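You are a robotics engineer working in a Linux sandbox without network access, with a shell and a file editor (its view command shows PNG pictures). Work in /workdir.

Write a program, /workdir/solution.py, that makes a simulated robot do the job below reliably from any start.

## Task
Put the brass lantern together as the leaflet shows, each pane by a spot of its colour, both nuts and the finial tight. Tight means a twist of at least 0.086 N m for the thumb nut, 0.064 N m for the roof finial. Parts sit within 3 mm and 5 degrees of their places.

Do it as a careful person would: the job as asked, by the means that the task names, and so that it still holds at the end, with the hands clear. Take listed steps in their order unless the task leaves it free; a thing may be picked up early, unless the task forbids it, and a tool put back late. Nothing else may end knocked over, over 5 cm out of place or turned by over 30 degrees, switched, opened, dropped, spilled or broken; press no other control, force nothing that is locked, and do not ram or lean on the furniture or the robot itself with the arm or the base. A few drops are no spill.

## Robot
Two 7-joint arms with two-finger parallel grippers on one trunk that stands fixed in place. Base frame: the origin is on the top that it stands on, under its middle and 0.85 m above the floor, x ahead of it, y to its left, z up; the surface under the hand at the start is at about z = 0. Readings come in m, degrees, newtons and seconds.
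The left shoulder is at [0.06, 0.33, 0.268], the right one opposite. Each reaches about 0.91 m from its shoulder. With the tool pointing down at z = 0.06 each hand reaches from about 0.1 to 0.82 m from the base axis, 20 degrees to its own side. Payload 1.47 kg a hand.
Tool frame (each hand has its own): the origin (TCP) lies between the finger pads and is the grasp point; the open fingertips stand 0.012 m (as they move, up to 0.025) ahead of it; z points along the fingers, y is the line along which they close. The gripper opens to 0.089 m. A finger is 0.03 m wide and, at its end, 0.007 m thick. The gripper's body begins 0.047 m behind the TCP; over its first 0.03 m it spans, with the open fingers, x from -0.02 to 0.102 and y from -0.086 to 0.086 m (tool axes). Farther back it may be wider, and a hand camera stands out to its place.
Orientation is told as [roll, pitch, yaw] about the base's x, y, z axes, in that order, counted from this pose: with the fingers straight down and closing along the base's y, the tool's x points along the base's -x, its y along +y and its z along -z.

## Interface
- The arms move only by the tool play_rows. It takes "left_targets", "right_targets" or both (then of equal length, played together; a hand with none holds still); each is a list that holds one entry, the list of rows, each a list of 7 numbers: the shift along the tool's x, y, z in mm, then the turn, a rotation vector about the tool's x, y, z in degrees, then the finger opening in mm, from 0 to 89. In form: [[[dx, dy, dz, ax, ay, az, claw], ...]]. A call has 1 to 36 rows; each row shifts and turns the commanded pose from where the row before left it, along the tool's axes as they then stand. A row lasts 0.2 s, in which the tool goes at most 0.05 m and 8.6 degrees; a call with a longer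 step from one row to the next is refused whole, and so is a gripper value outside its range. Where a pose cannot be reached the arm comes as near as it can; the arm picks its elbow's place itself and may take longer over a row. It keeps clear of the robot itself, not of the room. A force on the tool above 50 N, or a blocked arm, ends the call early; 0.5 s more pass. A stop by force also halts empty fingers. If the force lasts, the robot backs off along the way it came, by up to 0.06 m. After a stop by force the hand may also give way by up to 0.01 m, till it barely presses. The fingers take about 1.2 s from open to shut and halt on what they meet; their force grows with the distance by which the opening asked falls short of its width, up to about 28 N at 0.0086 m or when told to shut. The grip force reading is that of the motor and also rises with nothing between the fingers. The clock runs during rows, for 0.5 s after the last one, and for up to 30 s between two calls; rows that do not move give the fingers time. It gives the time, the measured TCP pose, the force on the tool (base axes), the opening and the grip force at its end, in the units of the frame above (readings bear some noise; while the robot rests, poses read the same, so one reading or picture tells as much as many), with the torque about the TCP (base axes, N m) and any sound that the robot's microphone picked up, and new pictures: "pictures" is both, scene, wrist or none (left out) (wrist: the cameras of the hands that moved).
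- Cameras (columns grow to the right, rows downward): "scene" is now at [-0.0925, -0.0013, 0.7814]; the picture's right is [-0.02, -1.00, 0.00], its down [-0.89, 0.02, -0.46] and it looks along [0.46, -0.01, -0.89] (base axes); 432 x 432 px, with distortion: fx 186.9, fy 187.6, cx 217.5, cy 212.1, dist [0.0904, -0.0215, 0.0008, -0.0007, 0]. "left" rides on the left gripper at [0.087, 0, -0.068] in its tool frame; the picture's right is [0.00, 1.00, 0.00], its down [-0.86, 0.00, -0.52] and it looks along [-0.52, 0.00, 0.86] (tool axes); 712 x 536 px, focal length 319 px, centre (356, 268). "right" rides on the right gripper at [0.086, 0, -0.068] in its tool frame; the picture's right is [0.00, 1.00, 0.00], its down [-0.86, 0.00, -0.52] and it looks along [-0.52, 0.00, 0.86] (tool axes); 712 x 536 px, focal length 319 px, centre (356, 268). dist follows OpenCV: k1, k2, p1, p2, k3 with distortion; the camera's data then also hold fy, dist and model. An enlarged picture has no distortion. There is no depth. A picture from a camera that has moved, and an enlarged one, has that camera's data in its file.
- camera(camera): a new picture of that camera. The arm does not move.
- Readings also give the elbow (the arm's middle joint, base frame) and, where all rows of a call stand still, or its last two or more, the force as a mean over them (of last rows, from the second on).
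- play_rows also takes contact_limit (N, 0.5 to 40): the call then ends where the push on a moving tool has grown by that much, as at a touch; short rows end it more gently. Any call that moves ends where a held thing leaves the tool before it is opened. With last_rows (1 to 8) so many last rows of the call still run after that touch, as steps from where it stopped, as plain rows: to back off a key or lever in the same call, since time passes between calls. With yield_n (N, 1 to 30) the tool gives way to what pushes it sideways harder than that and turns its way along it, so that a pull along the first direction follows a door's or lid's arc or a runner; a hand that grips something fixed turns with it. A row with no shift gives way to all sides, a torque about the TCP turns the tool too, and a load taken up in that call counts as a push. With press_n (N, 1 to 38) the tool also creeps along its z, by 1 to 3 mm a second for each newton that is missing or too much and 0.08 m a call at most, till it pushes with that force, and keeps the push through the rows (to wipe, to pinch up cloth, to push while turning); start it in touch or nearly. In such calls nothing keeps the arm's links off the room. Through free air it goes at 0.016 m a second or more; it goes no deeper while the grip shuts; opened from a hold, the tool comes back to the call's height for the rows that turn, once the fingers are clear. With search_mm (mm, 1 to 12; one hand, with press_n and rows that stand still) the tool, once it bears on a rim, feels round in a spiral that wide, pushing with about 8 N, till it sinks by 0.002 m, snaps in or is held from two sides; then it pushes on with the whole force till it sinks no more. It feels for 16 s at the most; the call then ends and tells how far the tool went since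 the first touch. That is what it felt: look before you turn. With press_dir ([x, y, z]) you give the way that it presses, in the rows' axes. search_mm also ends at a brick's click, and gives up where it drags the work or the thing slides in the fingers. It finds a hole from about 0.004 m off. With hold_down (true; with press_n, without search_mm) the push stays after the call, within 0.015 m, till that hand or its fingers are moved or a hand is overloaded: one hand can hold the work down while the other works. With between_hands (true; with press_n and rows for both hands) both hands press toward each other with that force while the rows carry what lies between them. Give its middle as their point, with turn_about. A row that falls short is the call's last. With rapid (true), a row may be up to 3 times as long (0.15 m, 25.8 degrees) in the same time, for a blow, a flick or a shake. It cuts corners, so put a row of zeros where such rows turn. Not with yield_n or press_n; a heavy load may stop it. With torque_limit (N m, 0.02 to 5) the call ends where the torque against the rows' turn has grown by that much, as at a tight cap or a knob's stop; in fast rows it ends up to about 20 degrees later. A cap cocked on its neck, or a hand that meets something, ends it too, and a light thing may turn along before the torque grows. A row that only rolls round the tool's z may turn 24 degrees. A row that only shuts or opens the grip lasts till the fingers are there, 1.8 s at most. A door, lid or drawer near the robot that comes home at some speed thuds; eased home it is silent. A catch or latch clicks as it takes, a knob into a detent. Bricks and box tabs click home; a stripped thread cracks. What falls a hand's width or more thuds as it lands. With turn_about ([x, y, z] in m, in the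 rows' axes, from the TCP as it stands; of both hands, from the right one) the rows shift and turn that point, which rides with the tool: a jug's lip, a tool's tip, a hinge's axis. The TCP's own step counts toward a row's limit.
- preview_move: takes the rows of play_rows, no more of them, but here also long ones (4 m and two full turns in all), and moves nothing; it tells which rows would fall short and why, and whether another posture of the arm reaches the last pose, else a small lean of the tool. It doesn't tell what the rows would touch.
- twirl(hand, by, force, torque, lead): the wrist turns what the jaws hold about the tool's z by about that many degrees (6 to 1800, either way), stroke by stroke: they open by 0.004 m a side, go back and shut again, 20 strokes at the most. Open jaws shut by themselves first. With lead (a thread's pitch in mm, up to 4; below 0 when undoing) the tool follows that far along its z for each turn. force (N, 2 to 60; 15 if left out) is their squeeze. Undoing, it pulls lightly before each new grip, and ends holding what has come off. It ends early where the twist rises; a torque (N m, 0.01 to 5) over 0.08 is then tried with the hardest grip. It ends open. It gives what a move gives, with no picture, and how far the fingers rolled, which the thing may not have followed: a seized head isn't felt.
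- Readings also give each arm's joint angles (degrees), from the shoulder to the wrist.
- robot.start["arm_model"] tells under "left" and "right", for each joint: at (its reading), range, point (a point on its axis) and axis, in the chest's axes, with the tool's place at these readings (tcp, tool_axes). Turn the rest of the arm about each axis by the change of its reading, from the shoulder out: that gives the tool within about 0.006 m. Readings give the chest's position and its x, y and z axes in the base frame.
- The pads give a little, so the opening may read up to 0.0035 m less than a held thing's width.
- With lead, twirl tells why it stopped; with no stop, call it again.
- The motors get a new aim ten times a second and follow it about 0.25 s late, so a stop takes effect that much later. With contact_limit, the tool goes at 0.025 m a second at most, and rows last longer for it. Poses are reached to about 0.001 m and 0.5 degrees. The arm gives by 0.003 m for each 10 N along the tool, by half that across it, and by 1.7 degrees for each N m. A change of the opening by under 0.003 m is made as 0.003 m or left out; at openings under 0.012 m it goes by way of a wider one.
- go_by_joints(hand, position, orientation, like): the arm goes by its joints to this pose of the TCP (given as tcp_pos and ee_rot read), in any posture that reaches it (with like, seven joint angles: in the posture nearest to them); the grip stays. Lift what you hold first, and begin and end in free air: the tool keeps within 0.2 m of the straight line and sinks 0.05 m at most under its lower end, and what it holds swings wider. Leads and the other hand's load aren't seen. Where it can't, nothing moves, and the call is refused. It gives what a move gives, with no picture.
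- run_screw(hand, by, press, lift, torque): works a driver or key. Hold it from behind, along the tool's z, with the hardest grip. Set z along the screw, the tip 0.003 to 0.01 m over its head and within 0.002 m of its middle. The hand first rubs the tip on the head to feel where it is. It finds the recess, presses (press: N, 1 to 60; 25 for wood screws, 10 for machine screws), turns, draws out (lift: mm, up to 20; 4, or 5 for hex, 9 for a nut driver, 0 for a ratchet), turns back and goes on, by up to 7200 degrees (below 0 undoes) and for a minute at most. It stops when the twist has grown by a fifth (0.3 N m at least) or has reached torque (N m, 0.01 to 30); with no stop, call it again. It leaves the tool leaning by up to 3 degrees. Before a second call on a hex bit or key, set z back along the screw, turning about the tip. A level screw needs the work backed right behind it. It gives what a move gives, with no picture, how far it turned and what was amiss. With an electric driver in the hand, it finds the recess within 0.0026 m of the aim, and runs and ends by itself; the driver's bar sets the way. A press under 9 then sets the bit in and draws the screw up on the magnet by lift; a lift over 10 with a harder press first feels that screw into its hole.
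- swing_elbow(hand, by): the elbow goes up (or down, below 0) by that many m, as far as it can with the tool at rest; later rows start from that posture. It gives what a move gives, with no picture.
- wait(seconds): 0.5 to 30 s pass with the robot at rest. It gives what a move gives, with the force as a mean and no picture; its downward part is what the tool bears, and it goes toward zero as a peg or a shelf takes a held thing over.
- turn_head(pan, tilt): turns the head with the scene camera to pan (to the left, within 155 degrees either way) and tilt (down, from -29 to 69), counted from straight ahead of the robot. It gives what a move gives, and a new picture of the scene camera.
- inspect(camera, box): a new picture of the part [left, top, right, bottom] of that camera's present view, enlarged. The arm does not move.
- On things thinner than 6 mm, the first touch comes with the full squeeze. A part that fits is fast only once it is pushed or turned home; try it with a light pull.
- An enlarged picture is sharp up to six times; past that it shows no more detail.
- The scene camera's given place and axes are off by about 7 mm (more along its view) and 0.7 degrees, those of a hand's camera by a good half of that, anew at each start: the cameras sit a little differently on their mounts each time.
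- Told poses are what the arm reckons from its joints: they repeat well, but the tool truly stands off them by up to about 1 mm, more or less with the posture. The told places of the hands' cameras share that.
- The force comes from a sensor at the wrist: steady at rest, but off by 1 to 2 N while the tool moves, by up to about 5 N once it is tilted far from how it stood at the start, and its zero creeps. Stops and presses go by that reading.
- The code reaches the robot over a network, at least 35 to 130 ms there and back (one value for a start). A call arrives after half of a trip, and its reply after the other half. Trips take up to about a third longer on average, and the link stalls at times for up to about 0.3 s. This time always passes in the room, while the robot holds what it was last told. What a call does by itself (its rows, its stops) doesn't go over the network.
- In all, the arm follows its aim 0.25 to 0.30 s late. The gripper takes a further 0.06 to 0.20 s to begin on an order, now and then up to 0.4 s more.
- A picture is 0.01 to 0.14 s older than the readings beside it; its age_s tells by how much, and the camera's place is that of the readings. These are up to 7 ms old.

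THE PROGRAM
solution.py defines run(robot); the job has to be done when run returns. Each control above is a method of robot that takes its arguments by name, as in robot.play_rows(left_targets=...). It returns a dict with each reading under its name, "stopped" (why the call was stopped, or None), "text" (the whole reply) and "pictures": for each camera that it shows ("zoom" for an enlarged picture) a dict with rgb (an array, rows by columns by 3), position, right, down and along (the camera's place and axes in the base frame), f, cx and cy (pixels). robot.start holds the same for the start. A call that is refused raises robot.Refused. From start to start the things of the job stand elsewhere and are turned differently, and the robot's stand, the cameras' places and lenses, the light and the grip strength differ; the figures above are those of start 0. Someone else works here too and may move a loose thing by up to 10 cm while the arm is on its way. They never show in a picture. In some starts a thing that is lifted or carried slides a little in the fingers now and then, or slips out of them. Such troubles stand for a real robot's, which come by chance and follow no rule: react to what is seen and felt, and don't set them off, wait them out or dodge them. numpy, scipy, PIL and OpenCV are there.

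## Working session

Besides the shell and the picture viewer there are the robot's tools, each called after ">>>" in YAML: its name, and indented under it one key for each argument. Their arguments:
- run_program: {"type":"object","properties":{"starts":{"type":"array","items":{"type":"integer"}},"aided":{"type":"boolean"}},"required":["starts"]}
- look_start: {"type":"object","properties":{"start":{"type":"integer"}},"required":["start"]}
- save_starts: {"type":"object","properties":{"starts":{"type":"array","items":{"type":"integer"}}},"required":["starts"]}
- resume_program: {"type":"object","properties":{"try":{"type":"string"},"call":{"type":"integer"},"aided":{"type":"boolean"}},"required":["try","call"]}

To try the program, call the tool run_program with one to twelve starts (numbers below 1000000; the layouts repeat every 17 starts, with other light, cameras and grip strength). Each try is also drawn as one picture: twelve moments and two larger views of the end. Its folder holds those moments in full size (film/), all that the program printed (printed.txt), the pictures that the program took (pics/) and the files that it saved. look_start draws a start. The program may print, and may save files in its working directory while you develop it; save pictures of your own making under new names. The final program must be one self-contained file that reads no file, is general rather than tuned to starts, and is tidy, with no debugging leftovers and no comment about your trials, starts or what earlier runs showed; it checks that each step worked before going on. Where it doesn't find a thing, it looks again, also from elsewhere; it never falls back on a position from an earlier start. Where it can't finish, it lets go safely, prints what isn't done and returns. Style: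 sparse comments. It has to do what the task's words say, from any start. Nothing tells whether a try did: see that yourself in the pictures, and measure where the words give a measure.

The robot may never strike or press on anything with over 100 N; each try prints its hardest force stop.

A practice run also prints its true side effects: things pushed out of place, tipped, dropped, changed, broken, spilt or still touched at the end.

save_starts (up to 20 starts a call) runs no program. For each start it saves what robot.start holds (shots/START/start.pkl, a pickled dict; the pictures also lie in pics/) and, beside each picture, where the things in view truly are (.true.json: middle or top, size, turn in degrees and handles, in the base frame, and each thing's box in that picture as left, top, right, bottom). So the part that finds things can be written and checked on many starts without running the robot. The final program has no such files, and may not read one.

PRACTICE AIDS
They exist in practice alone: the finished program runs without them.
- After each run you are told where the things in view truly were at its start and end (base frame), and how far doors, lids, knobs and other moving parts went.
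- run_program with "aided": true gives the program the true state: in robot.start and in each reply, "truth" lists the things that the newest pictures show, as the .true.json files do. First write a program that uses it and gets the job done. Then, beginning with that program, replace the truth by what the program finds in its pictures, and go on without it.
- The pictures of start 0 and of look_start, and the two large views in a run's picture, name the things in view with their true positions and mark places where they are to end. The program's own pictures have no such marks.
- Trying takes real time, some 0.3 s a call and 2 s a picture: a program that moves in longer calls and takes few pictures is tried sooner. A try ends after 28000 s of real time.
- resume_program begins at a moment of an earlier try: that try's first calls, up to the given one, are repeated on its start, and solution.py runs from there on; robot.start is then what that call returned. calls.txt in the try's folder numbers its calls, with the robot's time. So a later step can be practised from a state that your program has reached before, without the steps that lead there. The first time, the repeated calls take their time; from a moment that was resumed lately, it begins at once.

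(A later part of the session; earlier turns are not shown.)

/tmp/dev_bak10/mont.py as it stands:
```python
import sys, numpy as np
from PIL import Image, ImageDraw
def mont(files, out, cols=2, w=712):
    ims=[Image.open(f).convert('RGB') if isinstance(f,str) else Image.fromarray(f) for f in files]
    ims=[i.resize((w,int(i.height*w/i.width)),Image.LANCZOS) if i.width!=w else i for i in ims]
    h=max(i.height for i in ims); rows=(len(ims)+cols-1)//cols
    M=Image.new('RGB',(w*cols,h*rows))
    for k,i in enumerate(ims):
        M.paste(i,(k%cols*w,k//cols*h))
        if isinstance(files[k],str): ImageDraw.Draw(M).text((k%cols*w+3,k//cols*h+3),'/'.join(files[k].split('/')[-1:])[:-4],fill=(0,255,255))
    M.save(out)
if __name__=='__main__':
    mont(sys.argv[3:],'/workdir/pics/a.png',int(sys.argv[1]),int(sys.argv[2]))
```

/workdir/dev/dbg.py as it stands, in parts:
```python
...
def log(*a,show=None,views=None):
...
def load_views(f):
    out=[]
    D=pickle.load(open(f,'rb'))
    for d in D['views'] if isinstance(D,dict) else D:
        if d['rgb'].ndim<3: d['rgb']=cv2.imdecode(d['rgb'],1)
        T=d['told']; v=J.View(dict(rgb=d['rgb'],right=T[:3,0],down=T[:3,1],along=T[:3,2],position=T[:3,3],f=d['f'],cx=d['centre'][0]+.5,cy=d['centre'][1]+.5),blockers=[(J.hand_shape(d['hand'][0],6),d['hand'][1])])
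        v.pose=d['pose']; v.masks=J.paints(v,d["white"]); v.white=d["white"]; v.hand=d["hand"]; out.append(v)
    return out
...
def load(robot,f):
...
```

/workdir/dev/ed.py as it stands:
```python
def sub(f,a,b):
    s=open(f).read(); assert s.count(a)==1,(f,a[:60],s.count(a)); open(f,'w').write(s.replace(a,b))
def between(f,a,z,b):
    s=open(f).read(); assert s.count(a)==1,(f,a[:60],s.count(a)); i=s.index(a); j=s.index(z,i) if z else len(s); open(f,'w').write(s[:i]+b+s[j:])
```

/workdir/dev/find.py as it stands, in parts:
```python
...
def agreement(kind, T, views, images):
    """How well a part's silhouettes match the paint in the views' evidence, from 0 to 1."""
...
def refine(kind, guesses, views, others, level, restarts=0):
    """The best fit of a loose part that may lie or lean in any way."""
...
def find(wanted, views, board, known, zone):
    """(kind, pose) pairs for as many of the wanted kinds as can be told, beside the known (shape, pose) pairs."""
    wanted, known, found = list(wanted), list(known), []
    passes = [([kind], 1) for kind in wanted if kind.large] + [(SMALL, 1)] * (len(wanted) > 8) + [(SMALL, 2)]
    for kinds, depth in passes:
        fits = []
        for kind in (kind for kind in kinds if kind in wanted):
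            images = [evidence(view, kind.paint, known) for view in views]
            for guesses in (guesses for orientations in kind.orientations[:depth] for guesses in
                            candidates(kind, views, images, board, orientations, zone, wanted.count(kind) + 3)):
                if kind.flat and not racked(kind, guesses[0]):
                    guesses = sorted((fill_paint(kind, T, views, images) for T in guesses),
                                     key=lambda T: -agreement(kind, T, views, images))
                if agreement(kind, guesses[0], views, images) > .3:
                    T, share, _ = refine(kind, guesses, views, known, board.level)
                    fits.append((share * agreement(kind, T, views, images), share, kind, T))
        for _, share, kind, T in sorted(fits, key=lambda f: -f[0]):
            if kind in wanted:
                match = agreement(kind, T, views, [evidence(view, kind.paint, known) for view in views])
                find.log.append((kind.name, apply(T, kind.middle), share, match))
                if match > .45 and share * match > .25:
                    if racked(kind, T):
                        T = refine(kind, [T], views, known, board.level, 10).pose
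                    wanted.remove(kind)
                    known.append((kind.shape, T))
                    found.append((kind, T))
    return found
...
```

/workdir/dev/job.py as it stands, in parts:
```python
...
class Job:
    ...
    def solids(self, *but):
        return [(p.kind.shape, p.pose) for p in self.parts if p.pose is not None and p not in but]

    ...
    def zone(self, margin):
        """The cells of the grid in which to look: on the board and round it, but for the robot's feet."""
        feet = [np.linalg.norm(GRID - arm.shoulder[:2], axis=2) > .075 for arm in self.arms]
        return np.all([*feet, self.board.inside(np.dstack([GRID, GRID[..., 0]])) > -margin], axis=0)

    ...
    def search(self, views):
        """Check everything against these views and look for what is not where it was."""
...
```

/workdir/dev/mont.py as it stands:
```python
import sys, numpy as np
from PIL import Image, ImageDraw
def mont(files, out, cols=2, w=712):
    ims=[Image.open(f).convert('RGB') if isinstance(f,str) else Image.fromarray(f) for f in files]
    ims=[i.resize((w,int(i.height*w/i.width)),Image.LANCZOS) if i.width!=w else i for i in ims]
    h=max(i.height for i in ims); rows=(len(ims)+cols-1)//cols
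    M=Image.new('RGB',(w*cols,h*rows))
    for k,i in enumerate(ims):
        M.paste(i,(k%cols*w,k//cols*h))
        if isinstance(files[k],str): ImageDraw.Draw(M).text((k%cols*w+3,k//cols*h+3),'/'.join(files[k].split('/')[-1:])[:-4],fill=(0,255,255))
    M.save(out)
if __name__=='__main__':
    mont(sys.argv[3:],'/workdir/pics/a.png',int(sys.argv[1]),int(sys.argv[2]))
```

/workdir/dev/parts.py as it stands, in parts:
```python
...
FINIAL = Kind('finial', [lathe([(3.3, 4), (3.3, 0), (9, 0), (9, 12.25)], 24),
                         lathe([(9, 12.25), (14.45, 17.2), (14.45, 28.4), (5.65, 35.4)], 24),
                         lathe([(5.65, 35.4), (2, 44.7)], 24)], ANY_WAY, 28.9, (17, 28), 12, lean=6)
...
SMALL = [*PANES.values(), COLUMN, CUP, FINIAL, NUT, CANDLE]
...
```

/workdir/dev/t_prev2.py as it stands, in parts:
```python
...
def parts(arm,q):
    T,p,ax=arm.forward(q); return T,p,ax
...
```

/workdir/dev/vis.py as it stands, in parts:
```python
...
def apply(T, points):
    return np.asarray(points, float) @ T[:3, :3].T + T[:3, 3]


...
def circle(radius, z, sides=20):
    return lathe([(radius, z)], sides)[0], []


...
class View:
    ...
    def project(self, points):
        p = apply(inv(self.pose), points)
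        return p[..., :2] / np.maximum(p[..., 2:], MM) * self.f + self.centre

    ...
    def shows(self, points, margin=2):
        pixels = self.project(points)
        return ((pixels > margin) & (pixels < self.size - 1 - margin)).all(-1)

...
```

View /workdir/pics/a.png

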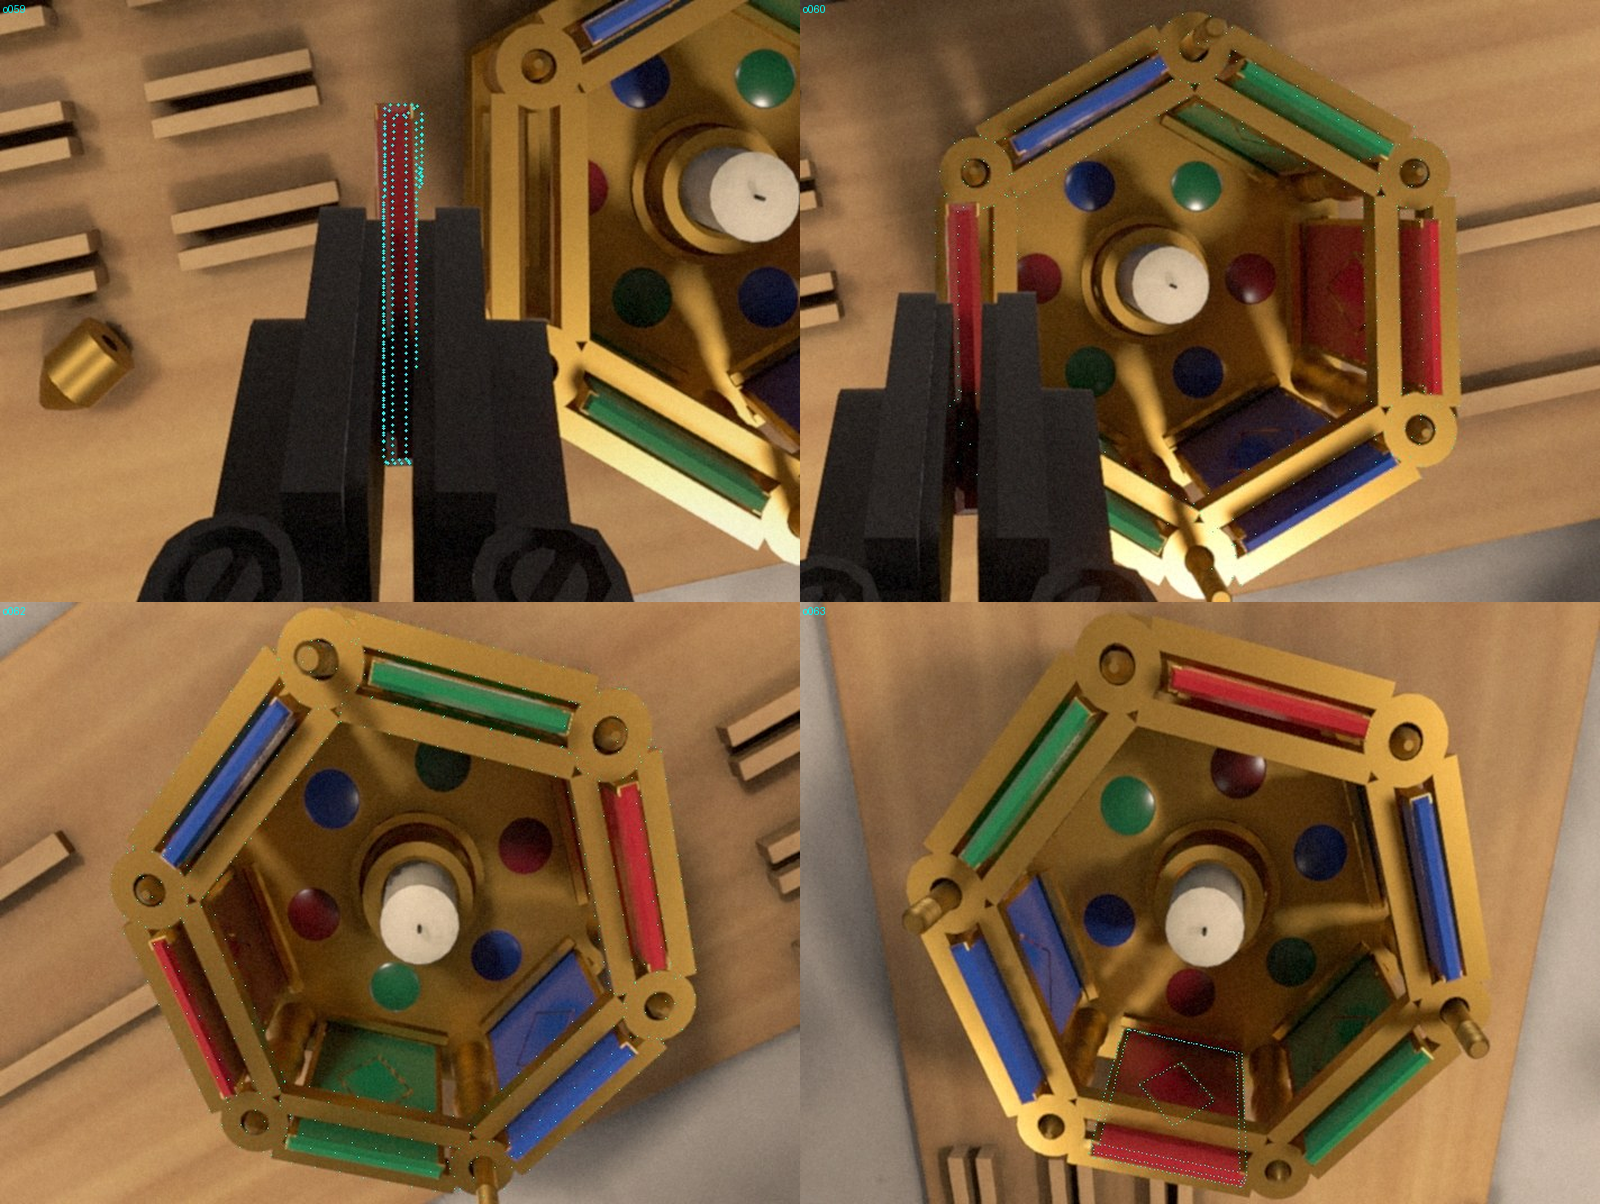

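```bash
cd /workdir/dev; for s in 70 72 73; do echo == $s; grep -v '^S[0-9]*$' /workdir/runs/044_start$s/log.txt | grep 'finial\|search\|around\|cup' | cut -c1-210 | head -24; done
```

```text
== 70
61/108 search [('finial', ([0.118, -0.246, 0.015], 89, 6)) ('nut', ([0.397, -0.181, 0.023], 87, 78)) ('nut', ([0.408, -0.06, 0.023], 86, -139))] 
61/108 plan seat cup right -22.87 -150.1 cost 2.616 tilt 0.0001146 
74/149 sight cup [0.2120 0.1394 0.0243] d [0.0011 0.0001 0.0004] tilt 0.9026 0.8207 0.9381 #1
77/155 grip cup 0.0312 [-0.8 -0.5 -1.1 0.1 0.0 -0.0] 
82/167 hold cup [0.5 0.3 1.1 -0.2 0.2 0.0] 0.6402 0.0312 #2
624/1575 sight finial [0.1188 -0.2462 0.0143] d [0.0004 0.0002 -0.0006] tilt 89.67 0.7371 0.9104 #83
626/1577 sight finial [0.1186 -0.2461 0.0144] d [-0.0001 0.0001 0.0001] tilt 89.85 0.7472 0.8215 #84
626/1577 plan move finial right None [-0.1021 -0.6352 -0.7656] [0.3839 -0.2020 0.0264] [-1.0 0.0 0.0] 33.66 
632/1612 sight finial [0.1185 -0.2461 0.0144] d [-0.0001 0.0000 -0.0000] tilt 89.82 0.7551 0.9048 #85
635/1618 grip finial 0.0452 [0.4 0.0 -0.2 -0.2 -0.2 -0.0] 
643/1642 hold finial [0.3 -0.1 -0.9 -0.0 -1.2 0.5] 0.7596 0.0452 #86
651/1656 sight finial [0.3605 -0.2065 0.0265] d [-0.0010 -0.0045 0.0001] tilt 88.28 0.2333 0.7048 #87
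651 setback: the finial is not where it was 
678/1700 search [] 
682/1708 sight finial [0.3613 -0.2069 0.0265] d [-0.0002 -0.0049 0.0001] tilt 91.69 0.213 0.6838 #88
682 setback: the finial is not where it was 
709/1754 search [] 
711/1764 sight finial [0.3616 -0.2106 0.0264] d [0.0001 -0.0086 -0.0000] tilt 89.3 0.5383 0.9372 #89
713/1768 sight finial [0.3614 -0.2109 0.0265] d [-0.0002 -0.0003 0.0001] tilt 89.92 0.7622 0.9493 #90
713/1768 plan move finial left 30 [0.4987 0.0020 -0.8667] [0.3615 -0.1520 0.0128] [0.0872 -0.0000 0.9962] 7.544 
726/1805 sight finial [0.3614 -0.2106 0.0266] d [-0.0001 0.0003 0.0001] tilt 89.74 0.7176 0.8759 #91
729/1811 grip finial 0.0288 [0.2 -0.5 -0.6 0.2 0.3 0.1] 
735/1828 hold finial [-0.8 0.0 -0.3 0.2 -0.3 0.0] 0.4733 0.0288 #92
739/1835 plan seat finial right -15 -179.8 cost 2.428 tilt 0.0001146 
== 72
61/101 search [('roof', ([0.291, -0.381, 0.048], 8, 3)) ('cup', ([0.158, 0.265, 0.019], 30, 0)) ('finial', ([0.442, 0.411, 0.023], 38, -166)) ('nut', ([0.345, -0.094, 0.023], 86, 48)) ('nut', ([0.396, -0.143, 0
64/119 sight cup [0.1582 0.2656 0.0179] d [-0.0002 0.0005 -0.0013] tilt 28.91 0.7805 0.9255 #1
66/122 sight cup [0.1583 0.2653 0.0182] d [0.0001 -0.0003 0.0003] tilt 29.12 0.8034 0.9065 #2
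104/210 sight cup [0.1583 0.2659 0.0180] d [0.0000 0.0005 -0.0002] tilt 28.92 0.7846 0.9245 #5
106/212 sight cup [0.1583 0.2655 0.0182] d [0.0000 -0.0003 0.0003] tilt 28.98 0.7876 0.919 #6
127/266 sight cup [0.1581 0.2659 0.0178] d [-0.0002 0.0004 -0.0004] tilt 28.79 0.7933 0.9238 #9
129/268 sight cup [0.1582 0.2656 0.0179] d [0.0000 -0.0003 0.0001] tilt 28.87 0.7894 0.916 #10
129/268 plan move cup left 30 [-0.4554 0.3472 -0.8198] [0.3630 -0.2335 0.0135] [-0.0211 -0.0846 0.9962] 33.91 
134/293 sight cup [0.1587 0.2656 0.0187] d [0.0005 -0.0000 0.0008] tilt 28.93 0.8104 0.9378 #11
137/299 grip cup 0.0335 [-0.6 -0.1 0.3 -0.0 0.1 -0.2] 
144/312 hold cup [1.7 -0.7 0.3 0.1 -0.1 0.2] 0.8157 0.0335 #12
148/318 plan seat cup right 46 -149.9 cost 4.713 tilt 0.0001146 
163/346 sight cup [0.3627 -0.2339 0.0242] d [-0.0003 -0.0004 0.0002] tilt 0.7266 0.8299 0.9451 #13
166/352 grip cup 0.0335 [0.2 -0.1 -0.2 -0.1 0.0 0.2] 
172/364 hold cup [0.6 -0.1 0.2 0.1 0.2 -0.0] 0.6098 0.0335 #14
735/1800 sight finial [0.4429 0.4140 0.0238] d [0.0009 0.0030 0.0007] tilt 28.64 0.2226 0.3767 #99
735 setback: the finial is not where it was 
757/1834 search [('finial', None)] 
775/1871 around finial [0.4420 0.4109 0.0231] None 
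775 setback: the finial is nowhere to be seen 
798/1907 search [('finial', ([0.147, -0.401, 0.014], 91, -5))] 
802/1915 sight finial [0.1461 -0.4002 0.0143] d [-0.0010 0.0008 -0.0001] tilt 90.48 0.7697 0.8692 #100
804/1917 sight finial [0.1461 -0.4004 0.0141] d [0.0000 -0.0002 -0.0002] tilt 90.29 0.748 0.8714 #101
804/1917 plan move finial right 35 [-0.5759 0.0461 -0.8162] [0.3330 -0.2935 0.0120] [0.0 0.0 1.0] 15.54 
== 73
59/104 search [('finial', ([0.201, -0.26, 0.026], 92, -79)) ('nut', ([0.399, -0.049, 0.025], 87, 59)) ('nut', ([0.425, -0.135, 0.011], 85, 100))] 
59/104 plan seat cup right -177.6 -149.8 cost 2.621 tilt 0.0001146 
72/144 sight cup [0.2129 0.1401 0.0243] d [0.0003 0.0004 -0.0016] tilt 178.9 0.06712 0 #1
72 setback: the cup is not where it was 
103/196 search [('cup', ([0.237, 0.189, 0.025], 2, -168))] 
103/196 plan move cup right None [0.1708 0.1770 -0.9693] [0.2030 0.1293 0.0120] [0.0 0.0 1.0] 6.512 
109/214 sight cup [0.2385 0.1908 0.0242] d [0.0012 0.0017 -0.0005] tilt 0.8181 0.6832 0.8938 #2
112/220 grip cup 0.034 [-0.8 0.3 0.1 0.1 -0.1 -0.0] 
118/234 hold cup [1.0 -0.1 -0.6 0.2 0.7 -0.0] 0.662 0.034 #3
122/241 plan seat cup right -30 -149.8 cost 2.05 tilt 0.0001146 
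127/253 sight cup [0.2035 0.1295 0.0242] d [0.0005 0.0002 0.0002] tilt 0.8127 0.7665 0.933 #4
130/258 grip cup 0.0328 [0.1 -0.2 0.6 0.1 -0.1 -0.1] 
135/269 hold cup [-0.2 0.3 -0.3 0.1 0.4 -0.0] 0.5085 0.0328 #5
698/1720 sight finial [0.2010 -0.2606 0.0262] d [-0.0000 -0.0008 0.0003] tilt 90.39 0.6678 0.9155 #90
700/1723 sight finial [0.2012 -0.2605 0.0261] d [0.0002 0.0001 -0.0001] tilt 90.32 0.6773 0.9342 #91
700/1723 plan move finial right None [-0.0699 -0.5223 -0.8499] [0.3249 -0.3125 0.0264] [0.0 1.0 0.0] 18.47 
704/1766 sight finial [0.2012 -0.2604 0.0261] d [0.0000 0.0001 -0.0000] tilt 90.2 0.6555 0.9201 #92
707/1772 grip finial 0.0284 [-0.7 0.9 0.2 -0.1 -0.1 0.0] 
713/1788 hold finial [-1.1 0.3 -0.1 0.1 0.6 0.2] 0.6819 0.0284 #93
721/1800 sight finial [0.3246 -0.2890 0.0262] d [-0.0003 0.0012 -0.0002] tilt 89.89 0.7092 0.9388 #94
723/1805 sight finial [0.3245 -0.2894 0.0257] d [-0.0000 -0.0004 -0.0006] tilt 89.97 0.7079 0.9546 #95
723/1805 plan move finial right 30 [-0.0004 -0.4995 -0.8663] [0.3549 -0.2900 0.0128] [0.0436 -0.0755 0.9962] 7.722 
728/1834 sight finial [0.3246 -0.2894 0.0259] d [0.0001 0.0000 0.0003] tilt 89.75 0.6881 0.9409 #96
731/1839 grip finial 0.0284 [1.6 0.1 -0.3 0.0 0.2 0.0] 
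```

```bash
cd /workdir/dev; cat crops.py; ls ../runs/044_start69/views* ../runs/044_start72/views*; python crops.py ../runs/044_start69 .116 -.434 .015 .07 views0488 views0532 views0608
```

```text
"""crops.py DIR x y z half views..: crops of overview pictures round a point"""
from dbg import *
from job import *
from mont import mont
del print
ims=[]; d=sys.argv[1]; p=np.array(list(map(float,sys.argv[2:5]))); h=int(sys.argv[5])
for f in sys.argv[6:]:
  for v in load_views('/workdir/runs/%s/views%04d.pkl'%(d,int(f))):
    if v.shows(p):
        x,y=v.project(p).astype(int); im=np.pad(v.rgb,((h,h),(h,h),(0,0)))[y:y+2*h,x:x+2*h].copy(); cv2.circle(im,(h,h),1,(0,255,255),-1); ims.append((255*(im/255.)**.75).astype(np.uint8))
mont(ims,'/workdir/pics/a.png',3,400)
../runs/044_start69/views0057.pkl
../runs/044_start69/views0488.pkl
../runs/044_start69/views0499.pkl
../runs/044_start69/views0507.pkl
../runs/044_start69/views0532.pkl
../runs/044_start69/views0542.pkl
../runs/044_start69/views0570.pkl
../runs/044_start69/views0581.pkl
../runs/044_start69/views0608.pkl
../runs/044_start69/views0618.pkl
../runs/044_start69/views0646.pkl
../runs/044_start69/views0657.pkl
../runs/044_start69/views0665.pkl
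../runs/044_start69/views0690.pkl
../runs/044_start69/views0700.pkl
../runs/044_start69/views0729.pkl
../runs/044_start69/views0740.pkl
../runs/044_start69/views0768.pkl
../runs/044_start69/views0778.pkl
../runs/044_start69/views0807.pkl
../runs/044_start69/views0818.pkl
../runs/044_start69/views0845.pkl
../runs/044_start69/views0855.pkl
../runs/044_start72/views0061.pkl
../runs/044_start72/views0757.pkl
../runs/044_start72/views0775.pkl
../runs/044_start72/views0798.pkl
../runs/044_start72/views0857.pklTraceback (most recent call last):
  File "/workdir/dev/crops.py", line 6, in <module>
    ims=[]; d=sys.argv[1]; p=np.array(list(map(float,sys.argv[2:5]))); h=int(sys.argv[5])
                                                                         ~~~^^^^^^^^^^^^^
ValueError: invalid literal for int() with base 10: '.07'
```

View /workdir/pics/a.png

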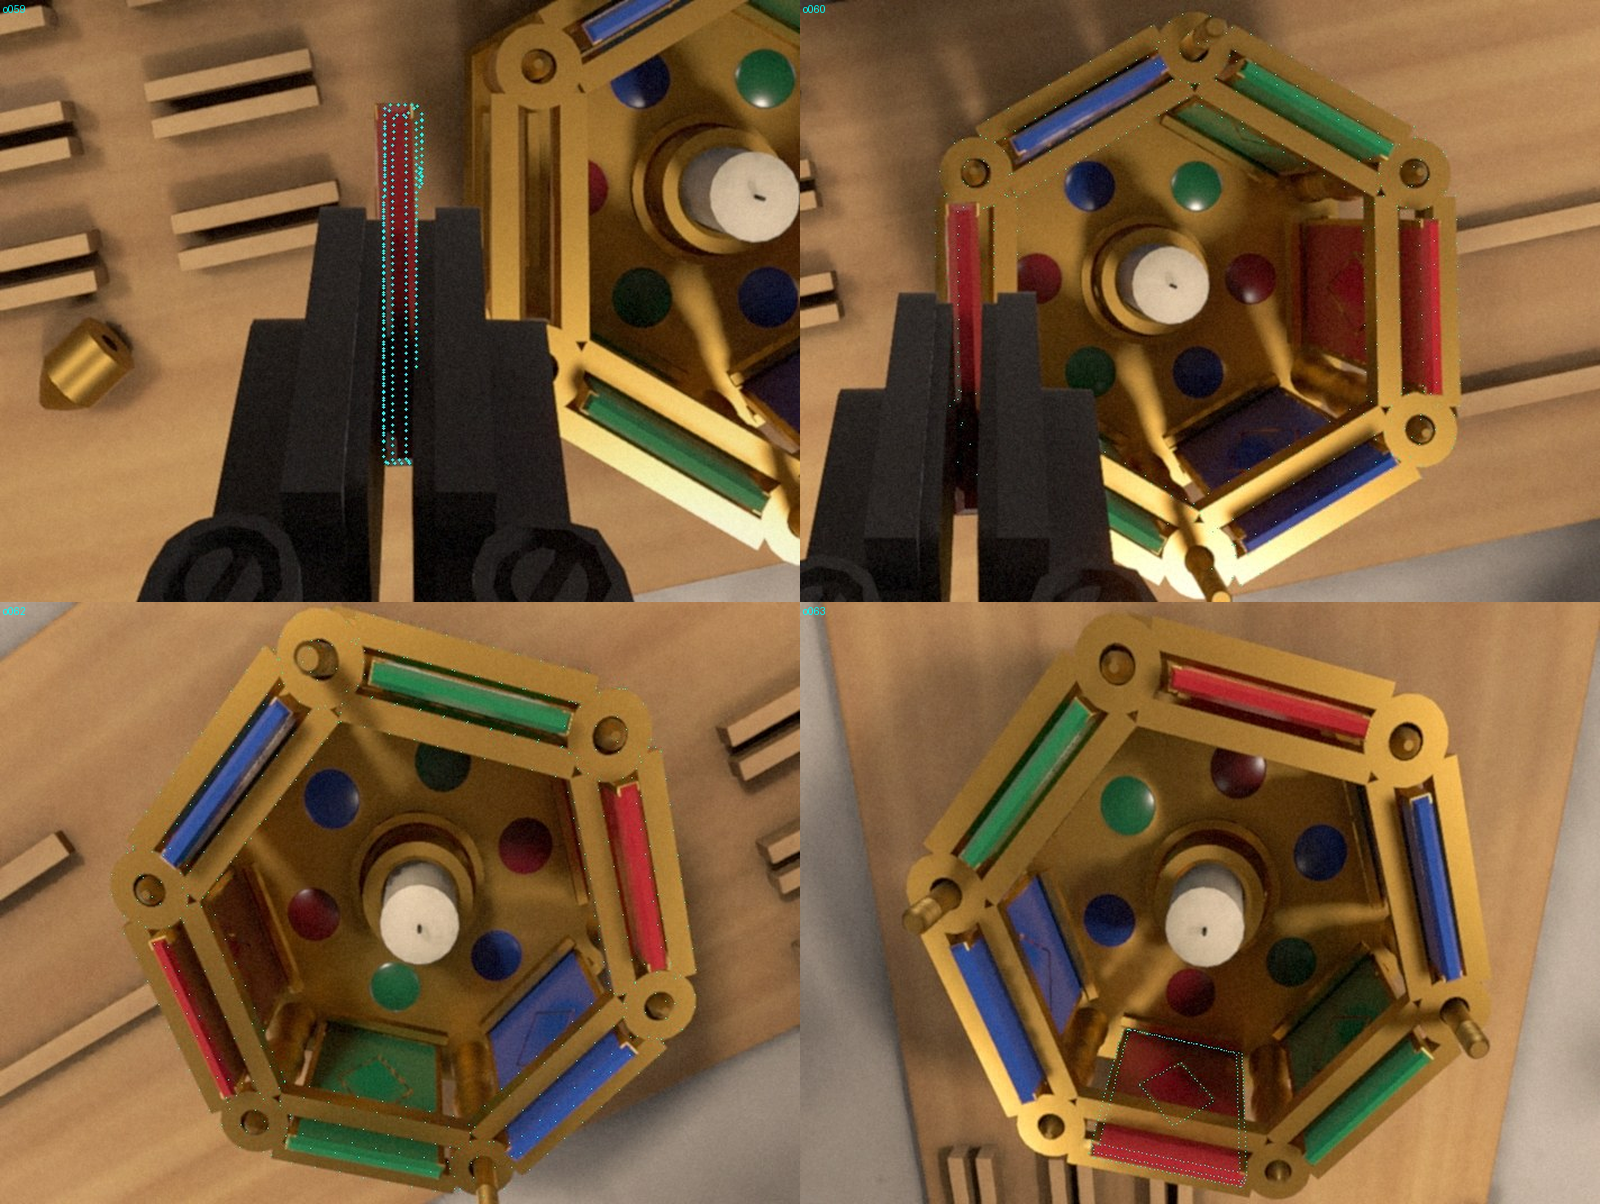

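```bash
cd /workdir/dev; cat > t_x.py <<'EOF'
from dbg import *
from job import *
from mont import mont
del print
ims=[]
for d,f,P in (('044_start69',57,[(.116,-.434,.015),(.314,-.602,.023)]),('044_start69',608,[(.116,-.434,.015),(.314,-.602,.023)]),('044_start72',61,[(.146,-.4,.015),(.442,.411,.023)]),('044_start72',757,[(.146,-.4,.015)])):
  for v in load_views('/workdir/runs/%s/views%04d.pkl'%(d,f)):
    for p in P:
      if v.shows(p):
        h=60; x,y=v.project(np.array(p)).astype(int); im=np.pad(v.rgb,((h,h),(h,h),(0,0)))[y:y+2*h,x:x+2*h].copy(); cv2.circle(im,(h,h),1,(0,255,255),-1); ims.append((255*(im/255.)**.75).astype(np.uint8)); print(d,f,p)
mont(ims,'/workdir/pics/a.png',5,240)
EOF
python t_x.py
```

```text
044_start69 57 (0.116, -0.434, 0.015)
044_start69 608 (0.116, -0.434, 0.015)
044_start69 608 (0.314, -0.602, 0.023)
044_start72 61 (0.442, 0.411, 0.023)
044_start72 61 (0.146, -0.4, 0.015)
044_start72 757 (0.146, -0.4, 0.015)
```

View /workdir/pics/a.png

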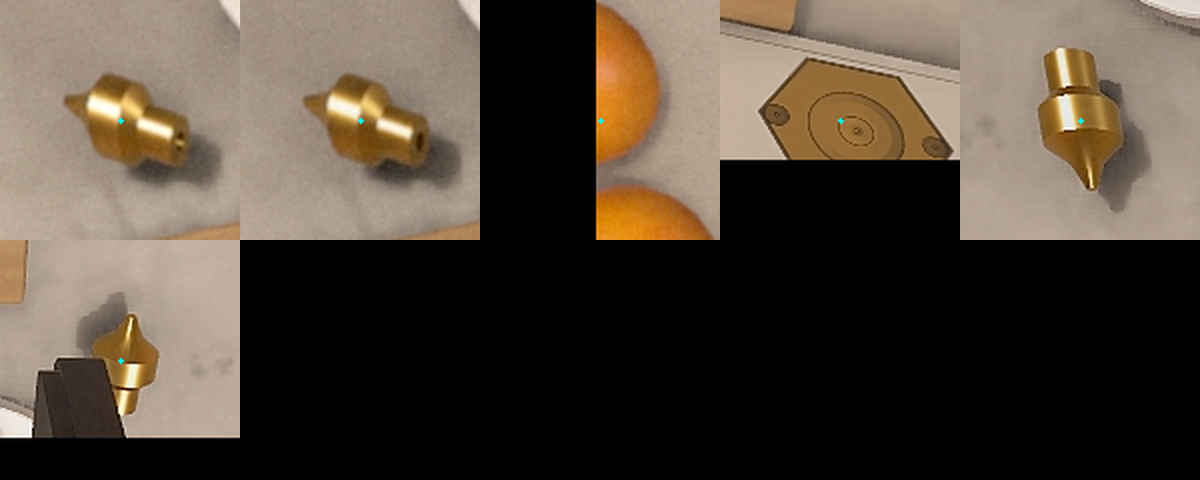

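```bash
cd /workdir/dev; cat > t_x.py <<'EOF'
from dbg import *
from job import *
import find as F
del print
class Fake:
    Refused=Exception; start=None
_c=F.candidates
def cand(kind,views,images,*a):
    r=_c(kind,views,images,*a)
    for g in r:
        ag=agreement(kind,g[0],views,images); s=''
        if ag>.3:
            T,share,merit=refine(kind,g,views,KN,job.board.level); s='share %.2f agr %.2f merit %.3f n=%d'%(share,agreement(kind,T,views,images),merit,sum(v.shows(T[:3,3]) for v in views))
        print('  seed',apply(g[0],kind.middle).round(3),'%.2f'%ag,s)
    return r
F.candidates=cand
for d,st,f in (('044_start69',57,608),('044_start69',57,488),('044_start72',61,61),('044_start72',61,757)):
    import glob
    sf=[x for x in sorted(glob.glob('../runs/%s/state*'%d)) if int(x[-8:-4])<=f][-1]
    job=load(Fake(),sf); views=load_views('/workdir/runs/%s/views%04d.pkl'%(d,f))
    KN=job.solids(*[p for p in job.parts if p.kind is FINIAL]); print(d,f)
    print([apply(T,k.middle) for k,T in find([FINIAL],views,job.board,KN,job.zone(.18))])
EOF
python t_x.py
```

```text
044_start69 608
  seed [ 0.309 -0.599  0.014] 0.78 share 0.41 agr 0.82 merit 0.007 n=1
  seed [0.438 0.319 0.014] 0.64 share 0.36 agr 0.57 merit 0.002 n=2
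  seed [ 0.36  -0.609  0.014] 0.79 share 0.30 agr 0.77 merit -0.010 n=1
  seed [ 0.371 -0.6    0.016] 0.65 share 0.17 agr 0.67 merit -0.030 n=1
[array([ 0.3136, -0.6019,  0.0229])]
044_start69 488
  seed [0.437 0.307 0.023] 0.66 share 0.32 agr 0.57 merit -0.017 n=2
  seed [ 0.117 -0.432  0.023] 0.00 
  seed [0.437 0.307 0.023] 0.66 share 0.32 agr 0.57 merit -0.018 n=2
  seed [ 0.29  -0.594  0.023] 0.00 
[]
044_start72 61
  seed [0.438 0.403 0.018] 0.75 share 0.43 agr 0.66 merit 0.018 n=1
  seed [ 0.147 -0.401  0.018] 0.77 share 0.65 agr 0.77 merit 0.079 n=1
  seed [ 0.36  -0.512  0.014] 0.73 share 0.25 agr 0.71 merit -0.026 n=1
  seed [ 0.281 -0.509  0.014] 0.71 share 0.23 agr 0.63 merit -0.030 n=1
[array([ 0.1471, -0.401 ,  0.0144])]
044_start72 757
  seed [0.447 0.405 0.014] 0.70 share 0.24 agr 0.62 merit -0.029 n=2
  seed [ 0.362 -0.51   0.016] 0.72 share 0.27 agr 0.70 merit -0.021 n=1
  seed [ 0.312 -0.506  0.014] 0.69 share 0.27 agr 0.63 merit -0.019 n=1
  seed [ 0.38  -0.5    0.016] 0.63 share 0.27 agr 0.59 merit -0.025 n=1
[]
```

```bash
cd /workdir/dev; python - <<'EOF'
from ed import *
sub('find.py','''    passes = [([kind], 1) for kind in wanted if kind.large] + [(SMALL, 1)] * (len(wanted) > 8) + [(SMALL, 2)]
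    for kinds, depth in passes:
''','''    passes = [([kind], 1, 3, .25) for kind in wanted if kind.large]
    for kinds, depth, spare, least in passes + [(SMALL, 1, 3, .4)] * (len(wanted) > 8) + [(SMALL, 2, 9, .25)]:
''')
sub('find.py','wanted.count(kind) + 3)):','wanted.count(kind) + spare)):')
sub('find.py','if match > .45 and share * match > .25:','if match > .45 and share * match > least:')
EOF
cat > t_first.py <<'EOF'
from dbg import *
from job import *
import glob
del print
class Fake:
    Refused=Exception; start=None
for d in sys.argv[1:]:
    sf=sorted(glob.glob(d+'/state*'))[0]; job=load(Fake(),sf); views=load_views(sorted(glob.glob(d+'/views*'))[0])
    find.log.clear(); t=time.process_time()
    res=find([p.kind for p in job.parts[1:]],views,job.board,job.solids(*job.parts[1:]),job.zone(.18)); out=[]; w={}
    for k,T in res:
        m=apply(T,k.middle); e=[l for l in find.log if l[0]==k.name and np.linalg.norm(l[1]-m)<.006][-1]
        ok=any(p.kind is k and p.pose is not None and np.linalg.norm(apply(p.pose,k.middle)-m)<.008 for p in job.parts)
        if not ok: out.append('NEW %s %s %.2f %.2f'%(k.name,m.round(3),e[2],e[3]))
        n=k.name.split()[-1]; w[n]=min(w.get(n,(9,)),(e[2]*e[3],e[2]))
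    print(d[-11:],len(res),'%.0fs'%(time.process_time()-t),' '.join('%s %.2f/%.2f'%(n[:3],*v) for n,v in sorted(w.items())),*out,flush=True)
EOF
(python t_first.py ../runs/044_start* > /tmp/a.txt &  python t_first.py ../runs/042_start* ../runs/033_start3[45]> /tmp/b.txt; wait); cat /tmp/a.txt /tmp/b.txt
```

```text
044_start68 19 14s can 0.87/0.92 col 0.56/0.75 cro 0.65/0.69 cup 0.65/0.75 fin 0.46/0.58 nut 0.61/0.73 pan 0.00/0.64 roo 0.73/0.78
044_start69 19 13s can 0.71/0.79 col 0.49/0.70 cro 0.58/0.62 cup 0.60/0.69 fin 0.36/0.52 nut 0.46/0.58 pan 0.00/0.56 roo 0.62/0.67 NEW finial [ 0.115 -0.434  0.014] 0.52 0.70
044_start70 19 14s can 0.83/0.88 col 0.53/0.72 cro 0.61/0.66 cup 0.64/0.73 fin 0.52/0.66 nut 0.60/0.75 pan 0.53/0.62 roo 0.72/0.75
044_start71 19 14s can 0.75/0.82 col 0.53/0.77 cro 0.58/0.64 cup 0.62/0.73 fin 0.46/0.54 nut 0.58/0.78 pan 0.00/0.64 roo 0.61/0.68
044_start72 19 14s can 0.84/0.87 col 0.59/0.79 cro 0.65/0.69 cup 0.66/0.82 fin 0.50/0.65 nut 0.59/0.69 pan 0.00/0.65 roo 0.64/0.77 NEW finial [ 0.147 -0.401  0.014] 0.65 0.77
044_start73 19 15s can 0.79/0.84 col 0.54/0.76 cro 0.62/0.65 cup 0.60/0.71 fin 0.38/0.47 nut 0.55/0.71 pan 0.51/0.59 roo 0.66/0.68
044_start74 19 14s can 0.62/0.75 col 0.54/0.72 cro 0.60/0.65 cup 0.64/0.72 fin 0.45/0.54 nut 0.59/0.69 pan 0.00/0.55 roo 0.64/0.74
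044_start75 19 12s can 0.83/0.86 col 0.55/0.77 cro 0.64/0.68 cup 0.63/0.72 fin 0.50/0.61 nut 0.61/0.70 pan 0.00/0.61 roo 0.71/0.73
044_start76 19 12s can 0.83/0.91 col 0.52/0.70 cro 0.57/0.61 cup 0.60/0.69 fin 0.40/0.48 nut 0.54/0.64 pan 0.00/0.60 roo 0.59/0.64
042_start32 19 16s can 0.77/0.81 col 0.52/0.72 cro 0.59/0.67 cup 0.62/0.69 fin 0.40/0.52 nut 0.59/0.71 pan 0.00/0.61 roo 0.63/0.66
042_start33 19 15s can 0.79/0.86 col 0.53/0.77 cro 0.62/0.67 cup 0.62/0.74 fin 0.43/0.59 nut 0.55/0.66 pan 0.00/0.63 roo 0.72/0.75
042_start38 19 14s can 0.78/0.83 col 0.54/0.74 cro 0.62/0.66 cup 0.63/0.77 fin 0.42/0.59 nut 0.52/0.64 pan 0.00/0.60 roo 0.67/0.75
042_start42 19 13s can 0.86/0.91 col 0.54/0.73 cro 0.62/0.65 cup 0.61/0.72 fin 0.42/0.52 nut 0.56/0.68 pan 0.00/0.63 roo 0.64/0.67
042_start44 19 13s can 0.72/0.81 col 0.50/0.71 cro 0.57/0.62 cup 0.62/0.72 fin 0.48/0.57 nut 0.61/0.72 pan 0.00/0.63 roo 0.70/0.73
042_start47 19 11s can 0.66/0.77 col 0.49/0.70 cro 0.61/0.65 cup 0.67/0.74 fin 0.43/0.55 nut 0.59/0.70 pan 0.00/0.62 roo 0.64/0.69
033_start34 19 13s can 0.88/0.91 col 0.54/0.77 cro 0.64/0.68 cup 0.64/0.73 fin 0.43/0.54 nut 0.62/0.72 pan 0.00/0.61 roo 0.73/0.77
033_start35 19 13s can 0.73/0.79 col 0.52/0.74 cro 0.63/0.67 cup 0.65/0.74 fin 0.44/0.61 nut 0.56/0.67 pan 0.00/0.61 roo 0.69/0.73
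```

```bash
cd /workdir/dev; cat > t_short.py <<'EOF'
import glob,re,collections,sys
import numpy as np
D=collections.defaultdict(list); Z=collections.defaultdict(list)
for f in sorted(glob.glob('/workdir/runs/0[3-9]*/log.txt')):
    if int(f.split('/')[3][:3])<int(sys.argv[1]): continue
    kind=None; last=None
    for l in open(f):
        if m:=re.search(r'plan seat (?:\w+ )??(cup|candle|column|crown|pane|roof|nut|finial) ',l): kind=m[1]
        elif 'plan move' in l or 'plan base' in l or 'setback' in l: kind=None
        elif kind and (m:=re.search(r'lowered \[.*?\] (\S+)',l)):
            if float(m[1])<8: D[kind].append(float(m[1]))
        if m:=re.search(r'lantern (base|crown|roof) \[\S+ \S+ (\S+)\]',l): Z[m[1]].append(float(m[2])*1e3)
for k,v in D.items(): v=np.sort(v); print(k,len(v),'mean %.2f sd %.2f'%(v.mean(),v.std()),v[:2].round(1),v[-7:].round(1))
for k,v in Z.items(): v=np.sort(v); print(k,len(v),'mean %.2f sd %.2f'%(v.mean(),v.std()),v[:3].round(1),v[-9:].round(1))
EOF
python t_short.py 31
```

```text
pane 217 mean 1.10 sd 0.94 [-3.6 -1.1] [3.3 3.4 3.6 3.6 3.6 3.9 4.4]
cup 44 mean 0.43 sd 1.26 [-0.6 -0.6] [2.6 3.  3.1 3.1 3.3 3.4 3.5]
candle 43 mean -0.73 sd 0.44 [-1.9 -1.9] [-0.4 -0.3 -0.3 -0.2 -0.1 -0.1  0.2]
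column 266 mean 0.46 sd 1.10 [-0.7 -0.5] [4.9 5.1 5.6 6.7 6.7 7.2 7.9]
crown 41 mean 0.20 sd 0.30 [-0.5 -0.4] [0.5 0.5 0.6 0.6 0.6 0.7 0.9]
roof 25 mean 0.70 sd 1.10 [-0.5 -0.4] [0.5 1.5 1.7 2.2 3.  3.2 3.3]
nut 53 mean 1.44 sd 2.22 [-3.  -0.6] [5.  5.1 5.1 5.2 5.4 5.6 5.8]
finial 27 mean -0.25 sd 1.19 [-1.4 -1.3] [-0.5 -0.5  1.5  1.6  2.4  2.5  2.7]
crown 305 mean 103.46 sd 0.23 [102.5 102.8 102.8] [103.8 103.9 103.9 103.9 103.9 103.9 103.9 103.9 104. ]
base 436 mean 12.34 sd 0.95 [11.3 11.3 11.5] [16.  18.6 18.8 18.8 18.8 18.9 19.  19.  19.1]
roof 75 mean 111.79 sd 0.76 [110.6 110.6 111.3] [112.2 113.2 113.3 113.4 113.6 113.8 114.1 114.4 114.7]
```

```bash
cd /workdir/dev; for f in ../runs/0[34]*/log.txt; do awk -v f=$(basename $(dirname $f)) '/plan seat/{k=$4} /plan move|plan base|setback/{k=""} /hold /{h=$0} /lowered/{ s=$0; sub(/.*lowered \[[^]]*\] /,"",s); if((k=="cup"||k=="roof")&&s+0>1.4) print f,k,$0," | ",h}' $f; done | cut -c1-190; awk '/plan seat/{k=$4} /plan move|plan base|setback/{k=""} /lowered/{ s=$0; sub(/.*lowered \[[^]]*\] /,"",s); if(k=="column"&&s+0>1.4&&s+0<4) print FILENAME,k,$0}' ../runs/0[34]*/log.txt
```

```text
032_start25 roof 510/969 lowered [0.8 0.6 -1.5] 1.524 [-0.1000 0.0000 -0.2000]   |  508/964 hold roof [-0.6 -0.0 0.4 -0.0 -0.3 -0.2] 0.6309 0.0221 #67
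033_start32 roof 465/868 lowered [0.0 -0.1 -2.2] 2.179 [0.0000 0.3000 -0.5000]   |  463/864 hold roof [-0.2 0.4 0.2 -0.1 0.1 -0.1] 0.5991 0.0221 #62
033_start35 cup 88/168 lowered [0.4 0.4 -3.1] 3.117 [-0.2 0.3 1.0]   |  84/164 hold cup [0.5 0.8 0.8 0.0 -0.0 -0.1] 0.6229 0.0315 #5
033_start35 cup 97/181 lowered [0.2 -0.1 -2.6] 2.585 [-0.2000 0.3000 0.5000]   |  93/177 hold cup [0.6 1.2 0.9 0.0 -0.1 -0.1] 0.6503 0.0315 #7
035_start2 cup 218/398 lowered [-0.3 -0.5 -2.3] 2.31 [0.3000 -0.2000 0.1000]   |  214/393 hold cup [0.4 0.0 0.2 -0.2 0.3 -0.0] 0.5981 0.0316 #5
035_start7 cup 130/263 lowered [-0.2 -0.1 -3.0] 3.001 [-0.2000 -0.1000 0.5000]   |  126/258 hold cup [-0.3 0.9 0.5 0.1 0.4 0.0] 0.5491 0.0313 #7
036_start38 cup 194/450 lowered [0.1 -0.5 -3.4] 3.437 [0.0000 0.1000 0.1000]   |  190/445 hold cup [-0.5 0.2 0.1 -0.2 0.5 -0.1] 0.5141 0.0337 #18
036_start40 roof 687/1336 lowered [0.5 0.1 -1.7] 1.731 [-0.3000 0.3000 0.3000]   |  685/1331 hold roof [-0.1 0.1 -0.1 0.0 0.5 0.1] 0.634 0.022 #81
036_start43 roof 764/1539 lowered [-0.2 -0.1 -3.2] 3.202 [0.6000 0.2000 -0.1000]   |  762/1534 hold roof [0.6 -0.3 0.1 0.1 -0.1 -0.1] 0.6752 0.0221 #84
036_start47 cup 101/186 lowered [-0.2 0.0 -3.5] 3.474 [0.0000 0.3000 -0.2000]   |  97/182 hold cup [-0.2 -0.1 -0.5 -0.1 -0.3 0.0] 0.651 0.0331 #5
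042_start42 cup 108/192 lowered [0.4 0.5 -3.3] 3.251 [-0.2000 -0.1000 -0.1000]   |  104/188 hold cup [-0.1 0.1 1.4 0.1 0.2 0.1] 0.649 0.0325 #5
044_start68 roof 480/943 lowered [0.7 0.1 -3.0] 3.042 [0.2000 0.2000 -0.4000]   |  478/938 hold roof [-1.1 -0.6 -0.1 0.3 -0.1 -0.2] 0.6667 0.022 #63
044_start73 roof 516/990 lowered [-0.1 0.3 -3.3] 3.324 [0.4000 0.4000 0.5000]   |  514/986 hold roof [-0.0 0.1 0.0 -0.2 -0.0 0.3] 0.6147 0.022 #63
044_start74 cup 76/149 lowered [0.3 -0.1 -3.1] 3.053 [-0.3000 -0.2000 -0.4000]   |  72/145 hold cup [-1.0 0.9 0.5 -0.4 -0.3 0.0] 0.6088 0.0311 #2
../runs/032_start19/log.txt column 169/331 lowered [-0.2 0.1 -1.5] 1.495 [0.1 -1.4 -0.5] 
../runs/032_start24/log.txt column 215/419 lowered [-0.5 -0.1 -1.9] 1.89 [1.1 -0.3 -0.4] 
../runs/033_start35/log.txt column 199/372 lowered [1.1 -0.4 -2.6] 2.553 [-0.3000 -0.2000 0.8000] 
../runs/033_start37/log.txt column 204/427 lowered [-1.3 0.0 -2.1] 2.457 [0.9 -1.2 -0.5] 
../runs/035_start0/log.txt column 301/602 lowered [0.2 0.1 -1.5] 1.452 [-0.1000 0.1000 0.9000] 
../runs/035_start3/log.txt column 317/650 lowered [-0.5 -0.0 -3.4] 3.397 [0.1 1.0 0.5] 
```

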